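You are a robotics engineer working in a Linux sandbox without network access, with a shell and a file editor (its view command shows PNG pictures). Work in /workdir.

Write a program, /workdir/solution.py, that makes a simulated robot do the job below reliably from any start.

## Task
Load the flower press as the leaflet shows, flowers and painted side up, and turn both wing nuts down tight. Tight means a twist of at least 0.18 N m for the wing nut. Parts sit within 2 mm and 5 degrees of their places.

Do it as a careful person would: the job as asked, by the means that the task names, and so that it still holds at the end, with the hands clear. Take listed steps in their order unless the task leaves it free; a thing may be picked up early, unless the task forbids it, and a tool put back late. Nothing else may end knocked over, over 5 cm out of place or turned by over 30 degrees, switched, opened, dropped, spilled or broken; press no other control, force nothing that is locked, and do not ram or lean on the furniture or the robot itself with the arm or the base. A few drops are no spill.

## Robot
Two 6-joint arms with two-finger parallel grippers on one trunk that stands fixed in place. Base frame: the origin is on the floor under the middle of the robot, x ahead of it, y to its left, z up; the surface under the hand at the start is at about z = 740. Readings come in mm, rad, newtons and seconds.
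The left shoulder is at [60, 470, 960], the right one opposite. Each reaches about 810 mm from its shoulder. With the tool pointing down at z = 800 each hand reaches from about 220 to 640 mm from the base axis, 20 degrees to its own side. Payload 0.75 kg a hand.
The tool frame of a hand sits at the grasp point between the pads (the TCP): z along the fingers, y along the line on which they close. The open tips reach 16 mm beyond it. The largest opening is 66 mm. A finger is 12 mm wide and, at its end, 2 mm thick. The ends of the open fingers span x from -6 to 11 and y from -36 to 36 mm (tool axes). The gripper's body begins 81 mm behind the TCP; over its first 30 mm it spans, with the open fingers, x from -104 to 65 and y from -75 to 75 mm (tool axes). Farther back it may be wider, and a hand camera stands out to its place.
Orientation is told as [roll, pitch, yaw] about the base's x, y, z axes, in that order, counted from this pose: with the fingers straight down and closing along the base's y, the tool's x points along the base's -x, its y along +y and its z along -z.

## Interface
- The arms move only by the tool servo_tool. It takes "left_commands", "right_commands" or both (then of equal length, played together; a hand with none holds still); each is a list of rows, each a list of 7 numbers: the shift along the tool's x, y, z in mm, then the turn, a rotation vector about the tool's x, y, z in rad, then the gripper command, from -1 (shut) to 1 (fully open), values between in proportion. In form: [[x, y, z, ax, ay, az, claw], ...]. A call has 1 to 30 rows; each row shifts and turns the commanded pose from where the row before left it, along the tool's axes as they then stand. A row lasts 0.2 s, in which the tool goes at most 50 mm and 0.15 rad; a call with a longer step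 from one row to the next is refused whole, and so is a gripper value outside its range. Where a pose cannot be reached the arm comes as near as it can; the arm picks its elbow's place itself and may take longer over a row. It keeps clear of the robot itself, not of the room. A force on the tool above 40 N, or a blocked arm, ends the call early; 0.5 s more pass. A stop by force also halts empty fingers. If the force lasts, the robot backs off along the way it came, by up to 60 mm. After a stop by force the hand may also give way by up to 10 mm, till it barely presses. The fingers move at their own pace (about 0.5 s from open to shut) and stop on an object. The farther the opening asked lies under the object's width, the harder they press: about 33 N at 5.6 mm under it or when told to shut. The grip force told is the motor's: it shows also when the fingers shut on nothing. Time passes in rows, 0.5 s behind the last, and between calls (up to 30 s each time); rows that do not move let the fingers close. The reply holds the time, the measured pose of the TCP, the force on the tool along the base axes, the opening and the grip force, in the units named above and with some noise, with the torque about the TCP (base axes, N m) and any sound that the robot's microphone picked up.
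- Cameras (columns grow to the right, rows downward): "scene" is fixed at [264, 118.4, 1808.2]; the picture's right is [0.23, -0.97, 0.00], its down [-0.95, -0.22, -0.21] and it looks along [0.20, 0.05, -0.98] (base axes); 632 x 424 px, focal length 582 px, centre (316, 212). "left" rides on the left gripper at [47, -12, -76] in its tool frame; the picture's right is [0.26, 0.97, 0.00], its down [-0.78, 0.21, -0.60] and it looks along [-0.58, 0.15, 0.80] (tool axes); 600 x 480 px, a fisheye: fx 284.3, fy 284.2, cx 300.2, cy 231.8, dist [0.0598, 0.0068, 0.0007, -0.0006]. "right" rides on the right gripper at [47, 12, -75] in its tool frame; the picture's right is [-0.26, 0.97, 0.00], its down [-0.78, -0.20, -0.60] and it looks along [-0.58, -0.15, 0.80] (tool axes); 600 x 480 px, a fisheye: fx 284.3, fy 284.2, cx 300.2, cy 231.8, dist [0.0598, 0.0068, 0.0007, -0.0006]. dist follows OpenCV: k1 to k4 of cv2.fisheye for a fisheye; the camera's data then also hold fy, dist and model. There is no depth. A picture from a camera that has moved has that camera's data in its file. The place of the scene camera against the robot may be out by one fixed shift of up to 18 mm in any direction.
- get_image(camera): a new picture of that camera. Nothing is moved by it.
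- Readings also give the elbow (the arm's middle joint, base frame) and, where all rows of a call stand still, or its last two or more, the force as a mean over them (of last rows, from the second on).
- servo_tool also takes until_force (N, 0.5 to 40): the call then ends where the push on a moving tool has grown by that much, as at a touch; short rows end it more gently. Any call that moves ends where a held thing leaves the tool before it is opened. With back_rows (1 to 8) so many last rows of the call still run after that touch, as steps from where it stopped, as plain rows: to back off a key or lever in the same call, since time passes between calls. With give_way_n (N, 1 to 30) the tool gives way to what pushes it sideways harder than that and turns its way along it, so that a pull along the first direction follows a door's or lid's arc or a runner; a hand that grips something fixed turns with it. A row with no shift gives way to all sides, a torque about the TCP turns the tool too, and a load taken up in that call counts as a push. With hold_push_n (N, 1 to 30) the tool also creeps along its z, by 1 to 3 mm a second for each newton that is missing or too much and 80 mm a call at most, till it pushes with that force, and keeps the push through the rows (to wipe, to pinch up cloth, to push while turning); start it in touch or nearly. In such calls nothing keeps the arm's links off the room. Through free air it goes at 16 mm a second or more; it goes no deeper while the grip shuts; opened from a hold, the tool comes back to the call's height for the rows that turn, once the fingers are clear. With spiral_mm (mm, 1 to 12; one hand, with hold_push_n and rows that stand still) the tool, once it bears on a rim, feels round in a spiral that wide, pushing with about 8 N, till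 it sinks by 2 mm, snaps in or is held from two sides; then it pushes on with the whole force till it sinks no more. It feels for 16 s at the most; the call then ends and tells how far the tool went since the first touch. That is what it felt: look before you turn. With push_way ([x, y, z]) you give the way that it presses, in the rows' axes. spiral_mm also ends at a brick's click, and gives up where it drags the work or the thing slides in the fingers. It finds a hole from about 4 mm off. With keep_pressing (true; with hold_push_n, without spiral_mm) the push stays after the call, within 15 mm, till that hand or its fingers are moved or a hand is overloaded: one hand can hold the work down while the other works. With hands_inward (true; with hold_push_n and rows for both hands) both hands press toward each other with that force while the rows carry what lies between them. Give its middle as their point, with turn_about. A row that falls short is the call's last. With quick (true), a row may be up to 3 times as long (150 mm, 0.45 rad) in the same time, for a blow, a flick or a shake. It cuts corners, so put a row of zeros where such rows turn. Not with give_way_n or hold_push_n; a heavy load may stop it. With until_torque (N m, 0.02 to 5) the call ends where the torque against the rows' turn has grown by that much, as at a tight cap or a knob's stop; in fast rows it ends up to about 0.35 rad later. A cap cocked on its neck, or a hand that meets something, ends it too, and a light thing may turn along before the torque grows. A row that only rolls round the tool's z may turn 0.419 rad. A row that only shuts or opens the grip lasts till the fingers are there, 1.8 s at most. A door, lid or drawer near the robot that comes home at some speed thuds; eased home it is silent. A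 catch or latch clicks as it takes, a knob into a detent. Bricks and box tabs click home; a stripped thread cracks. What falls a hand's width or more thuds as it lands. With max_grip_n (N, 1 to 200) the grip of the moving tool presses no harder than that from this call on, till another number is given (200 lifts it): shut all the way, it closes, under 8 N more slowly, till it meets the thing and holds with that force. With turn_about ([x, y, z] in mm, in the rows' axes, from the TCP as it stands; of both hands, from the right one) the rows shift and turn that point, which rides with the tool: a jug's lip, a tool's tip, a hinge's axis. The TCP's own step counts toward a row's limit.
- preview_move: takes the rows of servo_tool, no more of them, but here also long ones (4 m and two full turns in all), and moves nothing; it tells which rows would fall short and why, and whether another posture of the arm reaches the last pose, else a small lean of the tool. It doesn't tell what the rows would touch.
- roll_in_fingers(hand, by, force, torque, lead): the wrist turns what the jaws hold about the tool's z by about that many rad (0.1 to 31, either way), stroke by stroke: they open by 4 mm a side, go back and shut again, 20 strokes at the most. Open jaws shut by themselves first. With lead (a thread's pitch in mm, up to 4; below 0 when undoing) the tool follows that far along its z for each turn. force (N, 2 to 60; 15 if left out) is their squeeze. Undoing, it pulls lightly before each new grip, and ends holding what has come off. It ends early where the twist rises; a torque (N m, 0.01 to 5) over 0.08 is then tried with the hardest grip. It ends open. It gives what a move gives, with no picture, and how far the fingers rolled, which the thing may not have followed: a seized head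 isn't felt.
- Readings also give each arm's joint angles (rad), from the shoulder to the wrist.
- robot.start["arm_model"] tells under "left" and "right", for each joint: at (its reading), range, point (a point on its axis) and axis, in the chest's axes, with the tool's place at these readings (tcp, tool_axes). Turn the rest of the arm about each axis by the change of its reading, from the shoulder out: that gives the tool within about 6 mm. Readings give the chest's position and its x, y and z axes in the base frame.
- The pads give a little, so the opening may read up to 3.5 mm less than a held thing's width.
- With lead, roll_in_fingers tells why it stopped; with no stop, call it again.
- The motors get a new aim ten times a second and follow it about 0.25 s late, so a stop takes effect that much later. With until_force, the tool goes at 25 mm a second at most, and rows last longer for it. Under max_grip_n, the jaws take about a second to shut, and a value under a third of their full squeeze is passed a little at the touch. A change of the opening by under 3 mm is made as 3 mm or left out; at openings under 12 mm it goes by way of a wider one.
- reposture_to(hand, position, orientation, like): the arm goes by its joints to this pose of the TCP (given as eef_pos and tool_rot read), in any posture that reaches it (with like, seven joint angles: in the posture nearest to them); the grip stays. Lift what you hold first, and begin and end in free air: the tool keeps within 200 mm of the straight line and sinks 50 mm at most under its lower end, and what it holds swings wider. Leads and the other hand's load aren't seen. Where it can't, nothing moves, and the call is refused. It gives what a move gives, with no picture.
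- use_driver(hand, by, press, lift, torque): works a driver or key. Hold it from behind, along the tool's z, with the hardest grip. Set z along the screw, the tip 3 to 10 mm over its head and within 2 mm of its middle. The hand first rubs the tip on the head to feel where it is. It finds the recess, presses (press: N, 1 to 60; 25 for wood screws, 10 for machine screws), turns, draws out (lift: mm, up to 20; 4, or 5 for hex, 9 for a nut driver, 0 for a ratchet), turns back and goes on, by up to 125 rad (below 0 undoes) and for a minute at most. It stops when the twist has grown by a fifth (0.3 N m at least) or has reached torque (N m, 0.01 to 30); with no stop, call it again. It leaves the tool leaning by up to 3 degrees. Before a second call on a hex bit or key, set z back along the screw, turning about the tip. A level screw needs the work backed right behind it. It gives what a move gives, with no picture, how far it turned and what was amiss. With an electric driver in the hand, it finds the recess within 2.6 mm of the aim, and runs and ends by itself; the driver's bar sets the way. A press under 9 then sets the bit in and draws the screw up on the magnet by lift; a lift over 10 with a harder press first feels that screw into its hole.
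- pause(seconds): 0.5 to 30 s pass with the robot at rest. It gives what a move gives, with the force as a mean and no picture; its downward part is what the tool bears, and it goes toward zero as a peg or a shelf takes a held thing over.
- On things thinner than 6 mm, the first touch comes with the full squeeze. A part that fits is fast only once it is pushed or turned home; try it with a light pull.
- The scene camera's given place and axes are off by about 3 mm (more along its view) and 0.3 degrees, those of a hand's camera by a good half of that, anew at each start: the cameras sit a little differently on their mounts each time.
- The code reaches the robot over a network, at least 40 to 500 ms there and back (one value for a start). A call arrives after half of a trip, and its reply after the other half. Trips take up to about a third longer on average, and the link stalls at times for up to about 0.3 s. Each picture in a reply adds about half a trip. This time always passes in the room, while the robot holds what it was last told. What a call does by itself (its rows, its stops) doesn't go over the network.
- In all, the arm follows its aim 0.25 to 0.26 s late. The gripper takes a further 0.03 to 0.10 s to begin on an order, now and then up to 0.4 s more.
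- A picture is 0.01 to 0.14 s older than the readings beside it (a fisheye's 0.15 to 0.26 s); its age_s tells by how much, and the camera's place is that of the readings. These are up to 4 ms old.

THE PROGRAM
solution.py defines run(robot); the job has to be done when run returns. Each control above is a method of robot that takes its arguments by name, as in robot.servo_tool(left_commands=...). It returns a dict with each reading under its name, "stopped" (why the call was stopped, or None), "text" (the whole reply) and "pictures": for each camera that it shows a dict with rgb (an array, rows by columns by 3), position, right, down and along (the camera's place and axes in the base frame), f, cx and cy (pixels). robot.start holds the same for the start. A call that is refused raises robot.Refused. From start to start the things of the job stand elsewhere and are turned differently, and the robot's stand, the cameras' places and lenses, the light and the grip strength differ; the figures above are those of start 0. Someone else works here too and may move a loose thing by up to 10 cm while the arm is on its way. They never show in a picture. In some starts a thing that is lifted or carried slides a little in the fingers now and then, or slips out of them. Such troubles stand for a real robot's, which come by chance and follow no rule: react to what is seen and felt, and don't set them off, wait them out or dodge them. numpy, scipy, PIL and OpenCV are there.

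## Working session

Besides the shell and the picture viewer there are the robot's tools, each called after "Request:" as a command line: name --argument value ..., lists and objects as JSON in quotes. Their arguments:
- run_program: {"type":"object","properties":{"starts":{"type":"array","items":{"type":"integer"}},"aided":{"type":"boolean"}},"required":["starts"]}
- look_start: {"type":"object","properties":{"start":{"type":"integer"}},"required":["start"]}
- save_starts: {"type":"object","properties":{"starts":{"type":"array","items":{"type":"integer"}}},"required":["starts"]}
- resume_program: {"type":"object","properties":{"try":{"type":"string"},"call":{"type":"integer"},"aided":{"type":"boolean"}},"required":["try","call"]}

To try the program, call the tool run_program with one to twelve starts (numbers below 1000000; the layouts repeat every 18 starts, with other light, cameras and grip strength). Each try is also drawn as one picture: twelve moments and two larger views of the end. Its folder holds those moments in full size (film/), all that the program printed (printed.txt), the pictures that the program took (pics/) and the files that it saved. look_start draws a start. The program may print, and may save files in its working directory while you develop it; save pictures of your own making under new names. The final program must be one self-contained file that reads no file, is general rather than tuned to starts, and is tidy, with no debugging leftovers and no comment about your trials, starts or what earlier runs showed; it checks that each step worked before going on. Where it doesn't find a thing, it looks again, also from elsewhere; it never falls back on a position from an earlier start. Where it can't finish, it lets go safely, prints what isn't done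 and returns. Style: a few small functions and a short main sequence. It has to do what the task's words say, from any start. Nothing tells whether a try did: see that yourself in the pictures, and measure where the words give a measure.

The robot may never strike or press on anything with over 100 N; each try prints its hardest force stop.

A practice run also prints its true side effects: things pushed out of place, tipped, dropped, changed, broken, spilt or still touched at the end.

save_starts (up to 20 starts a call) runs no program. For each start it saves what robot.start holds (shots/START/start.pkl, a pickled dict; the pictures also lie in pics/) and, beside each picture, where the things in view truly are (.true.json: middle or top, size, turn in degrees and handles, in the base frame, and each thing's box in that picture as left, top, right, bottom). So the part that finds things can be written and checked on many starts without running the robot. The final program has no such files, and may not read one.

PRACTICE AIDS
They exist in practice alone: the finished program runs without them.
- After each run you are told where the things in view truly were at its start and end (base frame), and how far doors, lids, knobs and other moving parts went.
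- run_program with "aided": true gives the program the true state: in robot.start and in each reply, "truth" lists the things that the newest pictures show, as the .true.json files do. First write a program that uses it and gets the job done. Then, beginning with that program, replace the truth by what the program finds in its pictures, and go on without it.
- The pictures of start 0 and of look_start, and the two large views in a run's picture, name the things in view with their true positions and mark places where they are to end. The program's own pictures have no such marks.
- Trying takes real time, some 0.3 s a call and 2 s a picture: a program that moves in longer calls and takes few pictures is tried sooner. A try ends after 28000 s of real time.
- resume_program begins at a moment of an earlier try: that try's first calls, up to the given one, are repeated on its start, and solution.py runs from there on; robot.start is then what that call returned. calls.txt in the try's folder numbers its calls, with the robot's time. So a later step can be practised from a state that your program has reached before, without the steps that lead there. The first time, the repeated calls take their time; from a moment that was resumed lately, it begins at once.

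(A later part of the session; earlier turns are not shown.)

```bash
cd /workdir && cat build.sh && wc -l src/*.py exp/dbg.py && cat src/a_geom.py src/a0_const.py src/c_see.py
```

```text
#!/bin/sh
cd /workdir; cat src/a_geom.py src/a0_const.py src/c_see.py src/d_find.py src/e_arm.py src/f_survey.py src/g_plan.py src/h_skills.py src/i_steps.py src/j_main.py exp/dbg.py "$@" > solution.py
   28 src/a0_const.py
   73 src/a_geom.py
  206 src/c_see.py
  203 src/d_find.py
  186 src/e_arm.py
  238 src/f_survey.py
  169 src/g_plan.py
  241 src/h_skills.py
  180 src/i_steps.py
   47 src/j_main.py
   49 exp/dbg.py
 1620 total
from collections import Counter
from contextlib import suppress
from itertools import product

import cv2
import numpy as np
from scipy.spatial.transform import Rotation

inv = np.linalg.inv
norm = np.linalg.norm


def frame(R=np.eye(3), p=(0, 0, 0)):
    M = np.eye(4)
    M[:3, :3], M[:3, 3] = R, p
    return M


def shift(x=0, y=0, z=0):
    return frame(p=(x, y, z))


def turn(axis, angle):
    c, s = np.cos(angle), np.sin(angle)
    i, j = {"x": (1, 2), "y": (2, 0), "z": (0, 1)}[axis]
    M = np.eye(4)
    M[i, i], M[i, j], M[j, i], M[j, j] = c, -s, s, c
    return M


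def twist(v):
    return frame(cv2.Rodrigues(np.array(v[3:], float))[0], v[:3])


def untwist(M):
    R = M[:3, :3]
    sine = np.array([R[2, 1] - R[1, 2], R[0, 2] - R[2, 0], R[1, 0] - R[0, 1]]) / 2
    return np.concatenate([M[:3, 3], sine * np.arctan2(norm(sine), (np.trace(R) - 1) / 2) / (norm(sine) + 1e-18)])


def place(M, points):
    return np.asarray(points, float) @ M[:3, :3].T + M[:3, 3]


def flat(x, y, z, yaw):
    return shift(x, y, z) @ turn("z", yaw)


def heading(M):
    return np.arctan2(M[1, 0], M[0, 0])


DOWN = turn("y", np.pi)
SHOULDER = {"left": np.array([60., 470, 960]), "right": np.array([60., -470, 960])}
UPPER, BEND, FORE, HAND = 305.82, 0.19547, 300., 199.75


def forward(side, q):
    """Pose of the TCP for the six joint angles."""
    return (shift(*SHOULDER[side]) @ turn("z", q[0]) @ turn("y", q[1] + BEND) @ shift(z=UPPER)
            @ turn("y", q[2] - BEND) @ shift(z=FORE) @ turn("z", q[3]) @ turn("y", q[4])
            @ turn("z", q[5]) @ shift(z=HAND))


def inverse(side, M):
    """Joint angles for a pose of the TCP; a pose out of reach gives a straight elbow."""
    w = M[:3, 3] - HAND * M[:3, 2] - SHOULDER[side]
    elbow = np.arccos(np.clip((w @ w - UPPER ** 2 - FORE ** 2) / (2 * UPPER * FORE), -1, 1))
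    waist = np.arctan2(w[1], w[0])
    lean = np.arctan2(norm(w[:2]), w[2]) - np.arctan2(FORE * np.sin(elbow), UPPER + FORE * np.cos(elbow))
    W = (turn("z", waist) @ turn("y", lean + elbow)).T @ M
    return np.array([waist, lean - BEND, elbow + BEND, np.arctan2(W[1, 2], W[0, 2]),
                     np.arccos(np.clip(W[2, 2], -1, 1)), np.arctan2(W[2, 1], -W[2, 0])])
TABLE = 740.
BOLTS, BOLT_LENGTH = (-70, 70), 48
LOOSE = (20, 20, 20, .2, .2, .2)
THICKNESS = {"pad": 4, "daisy": 3, "violet": 3, "fern": 3, "board": 12, "base": 14}
MOUNT = {side: frame(Rotation.from_euler("xyz", (-36.65, 0, 90 + 14.83 * s), degrees=True).as_matrix(), (47.1, 12.55 * s, -75.75))
         for side, s in (("left", -1), ("right", 1))}
FINGER = np.array([(7., 0, 16), (-2, 0, 16), (7, 4, 15), (-17, 0, -54), (20, 0, -60), (30, 28, -59), (-36, 41, -81)])
METAL = (.27, .14)
CONTRAST = np.array([(200, -200, 0), (65, 65, -130), (25, 25, 25)], np.float32)
WING = np.array([(5.7, 1.4), (11.3, 3.4), (17, 10.3), (16.3, 17.2), (11.6, 17.8), (8.9, 16.3), (5.3, 8.6)])
RESTING = {"pad": TABLE + 18, "daisy": TABLE + 17, "violet": TABLE + 17, "fern": TABLE + 17, "base": TABLE + 14}
BAND = np.array([3, 18, 6, 3.2, 4.5, 3.9]) * 1e-3
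SOFTNESS = np.array([0, 1, .36, 1.12, .49, 1])
ERRORS = np.array([.02, .015, .015, .04, .03, .05] + [1.5] * 3 + [.004] * 3 + [2.5] * 3 + [.012] * 2)
TRUNK, CLEAR, CELL = 201., 850., 2.5
SHELL = np.array([(x * a, y * b, z) for x, y, z in ((14, 62, -60), (25, 25, -162)) for a in (1, -1) for b in (1, -1)] + [(-94, 0, -149), (56, 0, -80)])
PINCH = np.array([2.5, 0, 11])
LAYERS = ("pad", "daisy", "pad", "violet", "pad", "fern", "pad", "board")
TIGHT, STROKES, HOLD = .65, 12, .025
RIDGE = TABLE + 16
STANCES = {"nut": [shift(z=z) @ turn("y", pitch) @ turn("z", roll) @ shift(z=-9) for z, pitch, roll in
                   ((9, 0, 0), (7, 1.57, 0), (7, 1.57, .34), (7, 1.57, -.34), (5.6, 2.08, 0))],
           "washer": [shift(z=z) @ turn("y", pitch) for z, pitch in ((2, 0), (6, 0), (16, 0), (4, .25), (10, .6), (12, .95))]}
SMALL_SLACK = {"nut": (3, 3, 1, .02, .02, .1), "washer": (3, 3, 1, .05, .05, .01)}
STACK = sum(THICKNESS[kind] for kind in LAYERS)
FORCE = {"pad": 10, "daisy": 8, "violet": 8, "fern": 8, "board": 25, "base": 200, "washer": 200, "nut": 25}
FAIR = {"pad": .6, "daisy": .6, "violet": .6, "fern": .6, "board": .6, "base": .45, "washer": .4, "nut": .4}
SHOWN = .45


# ---------------------------------------------------------------- pictures

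class View:
    """A picture of a hand camera, and the camera's pose in the frame in which things are sought."""

    def __init__(self, picture, mount, joints, opening):
        self.joints, self.pose = joints, mount
        self.focal, self.centre = np.array([picture["f"], picture["fy"]]), np.array([picture["cx"], picture["cy"]])
        self.lens = np.r_[picture["dist"][::-1], 1]
        self.clear = self.free_of_fingers(picture["rgb"].shape[:2], opening)
        rgb = cv2.GaussianBlur(picture["rgb"].astype(np.float32), (0, 0), .6) + 2
        r, g, b = cv2.split(rgb)
        table = (g > .97 * r) & (g > 1.1 * b) & (g > 50) & (self.clear > 0)
        self.rgb = rgb / np.median(rgb[table] if table.any() else rgb.reshape(-1, 3), 0)

    def free_of_fingers(self, shape, opening):
        rows, columns = np.indices(shape)
        clear = (np.hypot(columns - self.centre[0], rows - self.centre[1]) < 340) & (rows < 410)
        clear = clear.astype(np.uint8)
        share = np.linspace(0, 1, 6)[:, None, None, None]
        hull = (FINGER[:, None] * share + FINGER * (1 - share)).reshape(-1, 3) + (0, opening / 2, 0)
        for sign in (1, -1):
            cv2.fillConvexPoly(clear, cv2.convexHull(self.pixels(np.eye(4), hull * (1, sign, 1)).astype(np.int32)), 0)
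        return cv2.erode(clear, np.ones((7, 7), np.uint8)).astype(np.float32)

    def pixels(self, pose, points):
        p = place(inv(self.pose) @ pose, points)
        off_axis = np.hypot(p[..., 0], p[..., 1]) + 1e-9
        angle = np.arctan2(off_axis, p[..., 2])
        return p[..., :2] * (angle * np.polyval(self.lens, angle ** 2) / off_axis)[..., None] * self.focal + self.centre

    def colours(self, pose, points):
        """For a 2-D array of points: tint (red and blue, against the table's), brightness and whether seen."""
        pixels = self.pixels(pose, points)
        rgb = sample(self.rgb, pixels)
        return tint_of(rgb), rgb[..., 1], sample(self.clear, pixels) > .99


def tint_of(rgb):
    return np.log((rgb[..., ::2] + 1e-3) / (rgb[..., 1:2] + 1e-3))


def grid(half_x, half_y, step):
    x, y = np.meshgrid(np.arange(-half_x, half_x + step / 2, step), np.arange(-half_y, half_y + step / 2, step))
    return np.dstack([x, y, 0 * x])


def sample(image, pixels):
    return cv2.remap(image, pixels.astype(np.float32), None, cv2.INTER_LINEAR)


def ring(centre, radius, count):
    """Outline of a level circle: rows of point, tangent and weight."""
    a = np.linspace(0, 2 * np.pi, count, endpoint=False)
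    return np.c_[centre + radius * np.c_[np.cos(a), np.sin(a), 0 * a], -np.sin(a), np.cos(a), 0 * a, 1 + 0 * a]


def line(start, end, count, weight=1.):
    way = np.subtract(end, start, dtype=float)
    return np.c_[start + np.outer((np.arange(count) + .5) / count, way), np.tile([*way / norm(way), weight], (count, 1))]


def slab(eye, thickness):
    """Outline of a plate whose top is at z = 0; where a side shows, its edges are less distinct."""
    corners = np.array([(1, -1), (1, 1), (-1, 1), (-1, -1), (1, -1)]) * (85, 27)
    sides = []
    for a, b in zip(corners, corners[1:]):
        shows = (eye[:2] - (a + b) / 2) @ (a + b) > 0
        for z in {-thickness * shows, 0 if thickness > 8 else -thickness * shows}:
            sides.append(line((*a, z), (*b, z), 45, .2 if shows else 1))
    return np.vstack(sides)


def plate_outline(thickness):
    return lambda eye: np.vstack([slab(eye, thickness)] + [ring((x, 0, 0), 3.7, 20) for x in BOLTS])


def bolt_outline(eye, x, low):
    """The silhouette of a bolt, anticlockwise: its flanks and the far rim of its chamfered tip."""
    away = np.array([x - eye[0], -eye[1], 0]) + (1e-6, 0, 0)
    sine, slant = min(3 / norm(away), 1), norm(away) / (eye[2] - BOLT_LENGTH)
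    away /= norm(away)
    left, right = ((x, 0, 0) + 3 * (side * np.sqrt(1 - sine ** 2) * np.cross((0, 0, 1), away) - sine * away) for side in (1, -1))
    rim = ring((x, 0, BOLT_LENGTH - 1), 3, 40)
    outward = (rim[:, :3] - (x, 0, 0)) @ away / 3
    rim[outward * slant > 1, :3] = ring((x, 0, BOLT_LENGTH), 2, 40)[outward * slant > 1, :3]
    foot, top = (0, 0, max(low + 2.5, BOLT_LENGTH - 20)), (0, 0, BOLT_LENGTH - 1.5)
    return np.vstack([line(right + foot, right + top, 12, min(slant, 1)), rim[outward > -sine], line(left + top, left + foot, 12, min(slant, 1))])


def bolts_outline(stack, bolts=BOLTS):
    return lambda eye: np.vstack([bolt_outline(eye, x, stack) for x in bolts])


def press_outline(stack):
    """Outline of the base, whose top is at z = 0, under a stack of some height."""
    return lambda eye: np.vstack([slab(eye, THICKNESS["base"] + stack) + (0, 0, stack, 0, 0, 0, 0), bolts_outline(stack)(eye)])


def washer_outline(eye):
    """Of each of its two walls, the rim that shows against the ground."""
    rows = np.vstack([ring(0, 9, 40), ring(0, 3.5, 20)])
    rows[:, 2] = -2 * ((rows[:, :2] @ eye[:2] > 0) == (np.arange(60) < 40))
    return rows


def nut_outline(eye):
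    """Rims of the hub and of the wings: z is the nut's axis, from its foot, and y runs along the wings."""
    parts, face = [], 1.4 * np.sign(eye[0])
    for z, radius, faces in ((0, 7, eye[2] < 0), (8.3, 6, eye[2] > 8.3)):
        rim = ring((0, 0, z), radius, 24)
        parts += [rim, ring((0, 0, z), 3.4, 16)] if faces else [rim[rim[:, :2] @ eye[:2] > 0]]
    for side in (1, -1):
        for (y, z), (y2, z2) in zip(WING, WING[1:]):
            shows = (z2 - z) * (side * eye[1] - y) > (y2 - y) * (eye[2] - z)
            parts += [line((x, side * y, z), (x, side * y2, z2), 5, .5 if shows else 1) for x in (face, -face)[:1 + shows]]
    rows = np.vstack(parts)
    sight = eye - rows[:, :3]
    x, y, z = (rows[:, :3] + np.arange(1, 26.)[:, None, None] * sight / norm(sight, axis=1, keepdims=True)).T
    hub = (abs(np.hypot(x, y) - 5) < 1.7 - z / 8.3) & (abs(z - 4.15) < 4)
    wing = (abs(x) < 1.2) & np.all([(z2 - z1) * (abs(y) - y1) < (y2 - y1) * (z - z1) for (y1, z1), (y2, z2) in zip(WING, np.roll(WING, -1, 0))], 0)
    return rows[~np.any(hub | wing, 1)]


OUTLINES = {kind: plate_outline(thickness) for kind, thickness in THICKNESS.items()}
OUTLINES.update(base=press_outline(0), washer=washer_outline, nut=nut_outline)


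def project(view, pose, outline):
    """The rows of an outline, their pixels and the directions along them in the picture."""
    rows = outline((inv(pose) @ view.pose)[:3, 3])
    pixels = view.pixels(pose, rows[:, :3])
    along = view.pixels(pose, rows[:, :3] + .1 * rows[:, 3:6]) - pixels
    return rows, pixels, along / (norm(along, axis=1, keepdims=True) + 1e-12)


def trace(view, pose, outline, radius):
    """Finds the edge across each point of an outline, within so many pixels."""
    rows, pixels, along = project(view, pose, outline)
    across = along[:, ::-1] * (-1, 1)
    steps = np.arange(-radius - 1, radius + 1.1, .5)
    spots = pixels[:, None] + across[:, None] * steps[:, None]
    profile = sum(sample(view.rgb, spots + k * along[:, None]) for k in (-1, 0, 1)) @ CONTRAST.T / 3
    slope = norm(profile[:, 2:] - profile[:, :-2], axis=2)
    best = np.argmax(slope[:, 1:-1] * np.exp(-.5 * (steps[2:-2] / radius) ** 2), 1)
    a, b, c = (slope[np.arange(len(rows)), best + k] for k in range(3))
    offset = steps[2 + best] + .5 * np.clip(.5 * (a - c) / np.minimum(a - 2 * b + c, -1e-6), -1, 1)
    seen = sample(view.clear, spots).min(1) > .99
    return rows[seen, :3], (pixels + across * offset[:, None])[seen], across[seen], rows[seen, 6], b[seen] > 4


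def fit(view, guess, outline, slack, radii=(12, 8, 5, 3, 2, 2), pivot=None):
    """Moves a pose until its outline lies on the picture's edges; slack is how far it may shift and turn about a pivot.

    Gives the pose, its information matrix and the share of the visible outline that was matched.
    """
    pivot = guess if pivot is None else pivot
    change, prior, attached = np.zeros(6), np.diag(1 / np.square(slack)), inv(pivot) @ guess

    def misses(change):
        return ((view.pixels(pivot @ twist(change) @ attached, points) - edge) * across).sum(1)

    for radius in radii:
        points, edge, across, worth, found = trace(view, pivot @ twist(change) @ attached, outline, radius)
        slopes = np.stack([misses(change + 1e-4 * e) - misses(change - 1e-4 * e) for e in np.eye(6)], 1) / 2e-4
        for _ in range(3):
            miss = misses(change)
            pull = slopes.T * worth * found / (1 + (miss / (.2 * radius)) ** 2) * (2 / radius) ** 2
            information = pull @ slopes
            change = change - np.linalg.solve(information + prior, pull @ miss + prior @ change)
    return pivot @ twist(change) @ attached, information, worth[found & (abs(misses(change)) < .8)].sum() / (worth.sum() + 8)


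def any_edge(view, spots, across):
    step = np.square((sample(view.rgb, spots + 1.5 * across) - sample(view.rgb, spots - 1.5 * across)) @ CONTRAST.T).sum(2)
    return step / (step + 150)


def outer_edge(view, spots, across):
    """Whether the ground's tint ends just here, as it does at no shadow and at no glint."""
    ground, outer, inner = (tint_of(sample(view.rgb, spots + k * across)) for k in (8, 2, -2))
    return np.exp(-np.square(norm(outer - ground, axis=2) / .15)) - np.exp(-np.square(norm(inner - ground, axis=2) / .15))


def evidence(view, pose, outline, offsets, judge):
    """How much edge a picture shows along an outline, for each of many small shifts of its pose."""
    rows, pixels, along = project(view, pose, outline)
    slopes = [view.pixels(shift(*e) @ pose, rows[:, :3]) - pixels for e in np.eye(3)]
    worth = rows[:, 6] * (sample(view.clear, pixels[None])[0] > .99)
    return judge(view, pixels + np.tensordot(offsets, slopes, 1), along[:, ::-1] * (-1, 1)) @ worth / (worth.sum() + 8)


def seek(view, guesses, outline, slack, span, pivot=None, judge=any_edge, tries=8, radii=(3, 2, 2)):
    """Slides some guesses by up to span mm, level or in a pivot's x and y, and gives the best fit of the likeliest."""
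    step = min(norm(guesses[0][:3, 3] - view.pose[:3, 3]) / 150, span / 6)
    offsets = grid(span, span, step).reshape(-1, 3) @ (np.eye(3) if pivot is None else pivot[:3, :3].T)
    scores = np.array([evidence(view, guess, outline, offsets, judge) for guess in guesses])
    fits = []
    for _ in range(tries):
        which, where = np.unravel_index(scores.argmax(), scores.shape)
        scores[which, norm(offsets - offsets[where], axis=1) < 2.1 * step] = 0
        start = shift(*offsets[where]) @ guesses[which]
        fits.append(fit(view, start, outline, slack, radii, shift(*start[:3, 3]) if pivot is None else pivot))
    return max(fits, key=lambda found: found[2])
```

```bash
cd /workdir && cat src/d_find.py src/e_arm.py
```

```text
# ---------------------------------------------------------------- finding things

class Thing:
    """A part of the press: its kind, its pose, the information matrix of that pose and how well its outline matched."""

    def __init__(self, kind, pose, information=None, matched=0, stack=0, ground=TABLE):
        self.kind, self.pose, self.information, self.matched = kind, pose, information, matched
        self.stack, self.ground = stack, ground

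    def outline(self, eye):
        return (press_outline(self.stack) if self.stack else OUTLINES[self.kind])(eye)

    def spot(self):
        """The point 10 mm above its ground about which a wing nut or a washer lies."""
        return np.r_[place(self.pose, BOUNDS[self.kind].mean(0))[:2], self.ground + 10]

    def covers(self, point, margin=0):
        if self.kind in STANCES:
            return norm((point - self.spot())[:2]) < 15
        return np.all(abs(place(inv(self.pose), point)[:2]) < BOUNDS[self.kind][0, :2] + margin)


def standing(pose):
    """A fitted pose of the base, set level on the table with its x axis to the left."""
    return flat(*pose[:2, 3], RESTING["base"], heading(pose) % np.pi)


def unrolled(pose):
    """A wing nut's pose; if it lies, then turned about its axis until its wings are level."""
    return pose @ turn("z", np.arctan(pose[2, 1] / pose[2, 0])) if pose[2, 2] < .7 else pose


def spot_shapes(mask, seen, step, inner, outer, least):
    """Places and turns at which a map's mask fills one shape and is empty in a rim around it, best first."""
    size = int(norm(outer, axis=1).max() / step) + 1
    angles = np.radians(np.arange(0, 180, 6))
    scores = []
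    for angle in angles:
        kernels = np.zeros((2, 2 * size + 1, 2 * size + 1), np.float32)
        for kernel, corners in zip(kernels, (inner, outer)):
            corners = corners @ turn("z", angle)[:2, :2].T / step + size
            cv2.fillPoly(kernel, [np.round(corners * 16).astype(np.int32)], 1, shift=4)
        kernels[1] -= cv2.dilate(kernels[0], np.ones((5, 5), np.uint8))
        filled, spilt = (cv2.filter2D(np.where(seen, mask, unknown).astype(np.float32), -1, kernel / kernel.sum())
                         for kernel, unknown in zip(kernels, (.6, .3)))
        scores.append(filled - spilt)
    best, which = np.max(scores, 0), np.argmax(scores, 0)
    peaks = np.argwhere((best > least) & (best == cv2.dilate(best, np.ones((size | 1, size | 1), np.uint8))))
    return [(tuple(p), angles[which[tuple(p)]]) for p in sorted(peaks, key=lambda p: -best[tuple(p)])]


def box(half_x, half_y):
    return np.array([(1., 1), (-1, 1), (-1, -1), (1, -1)]) * (half_x, half_y)


def has_bolts(view, pose, stack=0):
    """Whether metal shows where the bolts would stand, on a top that is in view and of another colour."""
    bolts, _, seen = view.colours(pose, [[(bolt, 0, z) for z in np.linspace(max(stack + 3, 10), 45, 18)] for bolt in BOLTS])
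    top, _, shown = view.colours(pose @ shift(z=stack), grid(81, 21, 6))
    return (np.sum((norm(bolts - METAL, axis=2) < .17) & seen) > max(.6 * seen.sum(), 10)
            and np.mean((norm(top - METAL, axis=2) > .15) & (norm(top, axis=2) > .17) & shown) > .5)


def kind_of_plate(view, pose):
    """Tells a plate by the colour of its margin, its flowers and its bolts or holes; None if it is no plate."""
    points = grid(81, 23, 1)
    tint, light, seen = view.colours(pose, points)
    x, y = abs(points[..., 0]), abs(points[..., 1])
    if seen.mean() < .65:
        return None
    margin = seen & (y > 19)
    red, blue = ground = np.median(tint[margin], 0)
    flowers = tint[seen & (x < 55) & (y < 16) & (norm(tint - ground, axis=2) > .25)]
    holes = [light[seen & (np.hypot(points[..., 0] - b, y) < 2.5)] for b in BOLTS]
    holes = [np.median(hole) < .82 * np.median(light[margin]) for hole in holes if len(hole) > 15]
    plain = len(flowers) < 300
    if plain and red > .3 and blue < 0 and has_bolts(view, pose):
        return "base"
    if not holes or not all(holes):
        return None
    if plain:
        return "pad" if red > .3 and blue < 0 else None
    if blue > 0:
        return "fern" if red > .25 else "daisy"
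    return "violet" if np.median(flowers[:, 1]) > .4 else "board"


def table_map(view, height, step):
    """The table below a view as a map: its points, their tint, and which of them are well seen."""
    span = min(1.7 * (view.pose[2, 3] - TABLE), 450)
    points = grid(span, span, step) + (*view.pose[:2, 3], height)
    tint, _, seen = view.colours(np.eye(4), points)
    seen &= (norm(points - view.pose[:3, 3], axis=2) < 2 * (view.pose[2, 3] - TABLE)) & (abs(points[..., 0] - 520) < 330) & (abs(points[..., 1]) < 760)
    x, y, width, height = cv2.boundingRect(seen.astype(np.uint8))
    part = np.s_[max(y - 20, 0):y + height + 20, max(x - 20, 0):x + width + 20]
    return points[part], tint[part], seen[part]


def oblongs(view, height, half_x=85, half_y=27):
    """Places and turns of the oblongs of some size that stand out from the table."""
    points, tint, seen = table_map(view, height, 2.5)
    shapes = spot_shapes(norm(tint, axis=2) > .2, seen, 2.5, box(half_x - 3, half_y - 3), box(half_x + 11, half_y + 11), .42)
    return [(*points[at][:2], yaw) for at, yaw in shapes]


def find_press(view, stack):
    """The base, standing level with a stack of some height on it."""
    found = []
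    for x, y, yaw in oblongs(view, RESTING["base"] + stack / 2):
        guesses = [flat(x, y, RESTING["base"], yaw + more) for more in (-.05, 0, .05)]
        pose, information, matched = seek(view, guesses, press_outline(stack), (15, 15, 1, .003, .003, .2), 12, radii=(6, 3, 2, 2))
        if matched > .6 and has_bolts(view, pose, stack):
            found.append(Thing("base", standing(pose), information, matched, stack))
    return found


def find_plates(view):
    plates = []
    for x, y, yaw in oblongs(view, TABLE + 16):
        pose = fit(view, flat(x, y, TABLE + 16, yaw), OUTLINES["pad"], LOOSE)[0]
        kind = kind_of_plate(view, pose)
        if kind:
            level = flat(x, y, RESTING.get(kind, TABLE + 12), heading(pose))
            pose, information, matched = max((fit(view, start, OUTLINES[kind], LOOSE, (8, 5, 3, 2, 2)) for start in (pose, level)), key=lambda found: found[2])
            if matched > (.6 if kind == "base" else .7) and all(norm(pose[:3, 3] - other.pose[:3, 3]) > 30 for other in plates):
                plates.append(Thing(kind, pose, information, matched))
    return plates


def metal_spots(view, ground=TABLE):
    """Small patches of metal that lie at some height within the table's bounds: their areas and places."""
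    points, tint, seen = table_map(view, ground + 10, 1.25)
    bare = (norm(tint, axis=2) < .17) & seen
    metal = (norm(tint - METAL, axis=2) < .15) & seen & ~bare
    radius = norm(grid(32.5, 32.5, 1.25), axis=2)
    area = cv2.filter2D(metal * 1., -1, np.clip(1 - (radius / 20) ** 2, 0, 1)) - cv2.filter2D(np.where(seen, metal, .1), -1, 1. * (abs(radius - 27) < 5))
    within = cv2.erode(bare.astype(np.uint8), np.ones((11, 11), np.uint8))
    if within.any():
        cv2.fillConvexPoly(within, cv2.convexHull(cv2.findNonZero(within)), 1)
    peaks = (area > 25) & (area == cv2.dilate(area, np.ones((21, 21), np.uint8))) & (within > 0) & (abs(points[..., 0] - 473) < 257)
    return list(zip(area[peaks], points[peaks]))


def turn_washer(view, pose):
    """A washer's pose with the y axis where fingers find room: across the ridge that bears it, or else beside the ridge."""
    if pose[2, 2] < .985:
        return pose @ turn("z", np.arctan2(pose[2, 1], pose[2, 0]))
    yaw = next((yaw for *rest, yaw in oblongs(view, TABLE + 4, 39, 20) if norm(rest - pose[:2, 3]) < 60), 0)
    return flat(*pose[:3, 3], yaw + np.pi / 2 * (pose[2, 3] > RIDGE - 5))


def metal_share(view, kind, pose):
    """How much of a washer, a standing nut's hub or a lying nut's wings shows as metal while the ground about it does not."""
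    def share(points):
        tint, _, seen = view.colours(np.eye(4), points[None])
        return np.mean((norm(tint - METAL, axis=2) < .2) & (norm(tint, axis=2) > .12) & seen)

    wings = np.array([(0, side * y, z) for y, z in (WING + WING.mean(0)) / 2 for side in (1, -1)])
    body = ring(0, 6.2, 24) if kind == "washer" else ring((0, 0, 8), 4.7, 24) if pose[2, 2] > .7 else wings
    points = place(pose, body[:, :3])
    return share(points) * min(1.3 - share(ring(points.mean(0), 24, 24)[:, :3]), 1)


def small_guesses(view, spot, kind):
    """The ways in which a wing nut or a washer may lie about a spot 10 mm above its ground, fitted to a near view."""
    for stance in STANCES[kind]:
        step = 10 if kind == "nut" else 30 if stance[2, 2] < 1 else 360
        guesses = [flat(*spot - (0, 0, 10), yaw) @ stance for yaw in np.radians(np.arange(0, 360, step))]
        pose, _, matched = seek(view, guesses, OUTLINES[kind], SMALL_SLACK[kind], 8, tries=5)
        matched *= metal_share(view, kind, pose)
        if matched > .3:
            yield Thing(kind, pose, matched=matched, ground=spot[2] - 10)


def confirm_small(view, guesses):
    """The guess that a view from another side bears out best; None if it bears out none."""
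    for thing in guesses:
        pose, _, matched = seek(view, [thing.pose], thing.outline, SMALL_SLACK[thing.kind], 4, tries=3)
        thing.matched = np.sqrt(thing.matched * matched * metal_share(view, thing.kind, pose))
    thing = max(guesses, key=lambda thing: thing.matched)
    if thing.matched > .39:
        thing.pose = turn_washer(view, thing.pose) if thing.kind == "washer" else unrolled(thing.pose)
        return thing


def washer_on(view, seat):
    """The pose of a washer that lies flat around a bolt near a seat, and how well it shows."""
    pose, _, matched = seek(view, [seat], lambda eye: washer_outline(eye)[:40], (1, 1, 1, .003, .003, .01), 8)
    hole = np.median(view.colours(pose, ring(0, 1.2, 8)[None, :, :3])[0][0], 0)
    note("seated", (inv(seat) @ pose)[:3, 3], round(matched, 2), round(metal_share(view, "washer", pose), 2), round(norm(hole - METAL), 2))
    record("fit", "washer", pose)
    return pose, matched * metal_share(view, "washer", pose) * (norm(hole - METAL) < .2)


def nut_on(view, seat, heights=(0, 3, 6), span=5):
    """The pose of a wing nut that stands at one of some heights above a seat, and how well it shows."""
    guesses = [seat @ flat(0, 0, z, yaw) for z in heights for yaw in np.arange(0, np.pi, .1)]
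    pose, _, matched = seek(view, guesses, nut_outline, (1, 1, 1, .01, .01, .1), span)
    note("nut", (inv(seat) @ pose)[:3, 3].round(1), round(heading(pose), 2), round(matched, 2))
    record("fit", "nut", pose)
    return pose, matched


# ---------------------------------------------------------------- the arms

class Trouble(Exception):
    """A step did not work."""


def must(chosen, what):
    if chosen is None:
        raise Trouble(f"found no way to take {what}")
    return chosen


def sag(q):
    """How far each soft joint's aim has to lead it to bear the arm's weight."""
    def energy(q):
        return 9.4 * forward("left", q)[2, 2] + 13.3 * np.cos(q[1] + q[2]) + 18.3 * np.cos(q[1] + BEND)
    return SOFTNESS * [energy(q + 1e-3 * e) - energy(q) for e in np.eye(6)]


class Rig:
    """The robot and its newest readings."""

    def __init__(self, robot):
        self.robot, self.reply = robot, robot.start

    def call(self, control, **arguments):
        self.reply = getattr(self.robot, control)(**arguments)
        return self.reply["stopped"]


class Arm:
    """One arm, steered by its joints. Poses are true ones: the readings plus the offsets found by calibrate."""

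    def __init__(self, rig, side):
        self.rig, self.side, self.sign = rig, side, 1 if side == "left" else -1
        self.sightings, self.barred, self.claw = [], [], 1.
        self.load = self.grasp = self.held = None
        self.band = BAND
        self.adjust(0 * ERRORS)
        self.aim = self.joints() + sag(self.joints())

    def read(self, name):
        return self.rig.reply[f"{self.side}_{name}"]

    def joints(self):
        return inverse(self.side, frame(Rotation.from_euler("xyz", self.read("tool_rot")).as_matrix(), self.read("eef_pos")) @ DOWN)

    def adjust(self, errors):
        """Sets the errors of the joints' zeros, of the camera's mount and of the arm's own mount."""
        self.errors = errors
        self.offsets, camera, stand = np.split(errors * ERRORS, [6, 12])
        self.mount = MOUNT[self.side] @ twist(camera)
        self.stand = shift(*SHOULDER[self.side]) @ twist([*stand, 0]) @ shift(*-SHOULDER[self.side])

    def tool(self, joints):
        return self.stand @ forward(self.side, joints + self.offsets)

    def solve(self, pose):
        return inverse(self.side, inv(self.stand) @ pose) - self.offsets

    def pose(self):
        return self.tool(self.joints())

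    def reaches(self, pose, elbow=.33):
        """Whether a pose lies within the joints' ranges and clear of the robot's body."""
        q = self.solve(pose)
        x, _, z = place(forward(self.side, q), SHELL).T
        return (q[1] < 1.19 and BEND + elbow < q[2] < 2.56 and abs(q[3]) < 2.8 and .2 < q[4] < 2.1 and abs(q[5]) < 2.9
                and np.min(x + .5 * np.maximum(z - 806, 0)) > TRUNK)

    def send(self, aims, **options):
        """Plays joint aims, one per row; tells why it was stopped, if it was."""
        poses = [forward(self.side, q) for q in [self.aim, *aims]]
        rows = [[*untwist(inv(a) @ b).tolist(), self.claw] for a, b in zip(poses, poses[1:])]
        for first in range(0, len(rows), 30):
            stopped = self.rig.call("servo_tool", **{self.side + "_commands": rows[first:first + 30]}, **options)
            if stopped or "out of reach" in self.rig.reply["text"]:
                note("stopped", self.side, stopped, [t for t in self.rig.reply["text"].split("\n") if "out of reach" in t])
                self.aim = self.joints()
                self.barred += [] if stopped else aims[-1:]
                return stopped or "out of reach"
        self.aim = aims[-1]

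    def move(self, goal, straight=False, pace=1., touching=False, **options):
        """Goes to a pose, leading every joint by its friction and its sag."""
        start, end = self.joints(), self.solve(goal)
        here = self.pose()
        spin = untwist(inv(here) @ goal) * (0, 0, 0, 1, 1, 1)

        def between(t):
            if straight:
                return self.solve(shift(*t * (goal - here)[:3, 3]) @ here @ twist(t * spin))
            return start + t * (end - start)

        poses = [forward(self.side, between(t)) for t in np.linspace(0, 1, 9)]
        steps = np.array([untwist(inv(a) @ b) for a, b in zip(poses, poses[1:])])
        count = int(8 * max(norm(steps[:, :3], axis=1).max() / 32, norm(steps[:, 3:], axis=1).max() / .1) / pace) + 1
        way = [between(t) for t in np.linspace(0, 1, count + 1)]
        senses = np.clip(np.diff(way, axis=0) * count / .003, -1, 1)
        leads = [self.band * sense + sag(q) for sense, q in zip(senses, way[1:])]
        aims = [start + leads[0]] + [q + lead for q, lead in zip(way[1:], leads)]
        first = int(np.abs(aims[0] - self.aim).max() / .045) + 1
        aims = [self.aim + (aims[0] - self.aim) * k / first for k in range(1, first)] + aims
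        stopped = self.send(aims + [aims[-1]] * 2 + [end + sag(end)], **options)
        if not stopped and not touching:
            error = np.clip(self.joints() - end, -.03, .03)
            self.aim = self.aim + .3 * error
            self.band = np.clip(self.band - .25 * error * np.trunc(senses[-1]), .5 * BAND, 2 * BAND)
        record("move", self.side, start, end, self.joints(), self.band, touching, self.read("contact_force"))
        return stopped

    def settle(self, goal, within=1.5, **options):
        """Goes to a pose and corrects until the tool is within so many mm of it."""
        for _ in range(5):
            stopped = self.move(goal, **options)
            if stopped or norm(untwist(inv(goal) @ self.pose()) * (1, 1, 1, 60, 60, 60)) < within:
                return stopped

    def roll(self, aim, end, step, **options):
        """Rolls the last joint alone to an angle, in steps of that size, while the others keep to an aim."""
        angles = np.linspace(self.aim[5], end, int(abs(end - self.aim[5]) / step) + 2)
        return self.send([np.r_[aim[:5], angle] for angle in angles], **options)

    def grip(self, opening, force=200):
        """Sets the fingers and gives their opening."""
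        self.claw = opening / 33 - 1
        self.send([self.aim] * (6 if opening == 0 else 3), max_grip_n=force)
        return self.read("width")

    def holds(self):
        return self.load and self.grasp.fits(self.read("width"))

    def look(self):
        picture = self.rig.robot.get_image(camera=self.side)["pictures"][self.side]
        view = self.posed(View(picture, self.mount, self.joints(), self.read("width")))
        record("pic", self.side, "", picture, view.joints, self.read("width"), view.pose, self.mount)
        return view

    def posed(self, view):
        view.pose = self.tool(view.joints) @ self.mount
        return view

    def remember(self, view, plate):
        """Keeps the sight of a level plate for calibrate."""
        if plate.kind in RESTING:
            sight = inv(view.pose) @ plate.pose
            floor = [.15 + norm(sight[:3, 3]) / 1500] * 3 + [.001] * 3
            spread = inv(plate.information + np.diag(1 / np.square(LOOSE))) + np.diag(np.square(floor))
            self.sightings.append((plate.kind, view.joints, sight, np.linalg.cholesky(inv(spread)).T))


def calibrate(arms):
    """Finds the arms' errors with which all sights of the level plates agree."""
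    plates, sights, n = [], [], len(ERRORS)
    for number, arm in enumerate(arms):
        for kind, q, sight, weight in arm.sightings:
            M = arm.tool(q) @ arm.mount @ sight
            same = [i for i, (k, x, y, _) in enumerate(plates) if k == kind and norm(M[:2, 3] - (x, y)) < 40]
            if not same:
                plates.append((kind, *M[:2, 3], heading(M)))
            owner = same[0] if same else len(plates) - 1
            columns = np.r_[n * number + np.arange(n), n * len(arms) + 3 * owner + np.arange(3)]
            sights.append((columns, (arm, plates[owner], q, sight, weight)))

    def miss(x, arm, plate, q, sight, weight):
        arm.adjust(x[:n])
        seen = arm.tool(q) @ arm.mount @ sight
        px, py, yaw = plate[1:] + x[n:] * (30, 30, .2)
        yaw += np.pi * np.round((heading(seen) - yaw) / np.pi)
        return weight @ untwist(inv(seen) @ flat(px, py, RESTING[plate[0]], yaw))

    x = np.concatenate([arm.errors for arm in arms] + [np.zeros(3 * len(plates))])
    for tolerance in (100, 30, 10, 5, 3, 3, 3):
        normal, pull = np.eye(len(x)), x.copy()
        for columns, sight in sights:
            r = miss(x[columns], *sight)
            slopes = np.stack([miss(x[columns] + 1e-4 * e, *sight) - r for e in np.eye(n + 3)], 1) / 1e-4
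            trust = 1 / (1 + r @ r / tolerance ** 2)
            normal[np.ix_(columns, columns)] += trust * slopes.T @ slopes
            pull[columns] += trust * slopes.T @ r
        x -= np.linalg.solve(normal, pull)
    note("calibrated", len(sights), len(plates), x[:n * len(arms)].round(1), np.percentile([norm(miss(x[c], *s)) for c, s in sights], [50, 80, 100]))
    for number, arm in enumerate(arms):
        arm.adjust(x[n * number:n * number + n])
```

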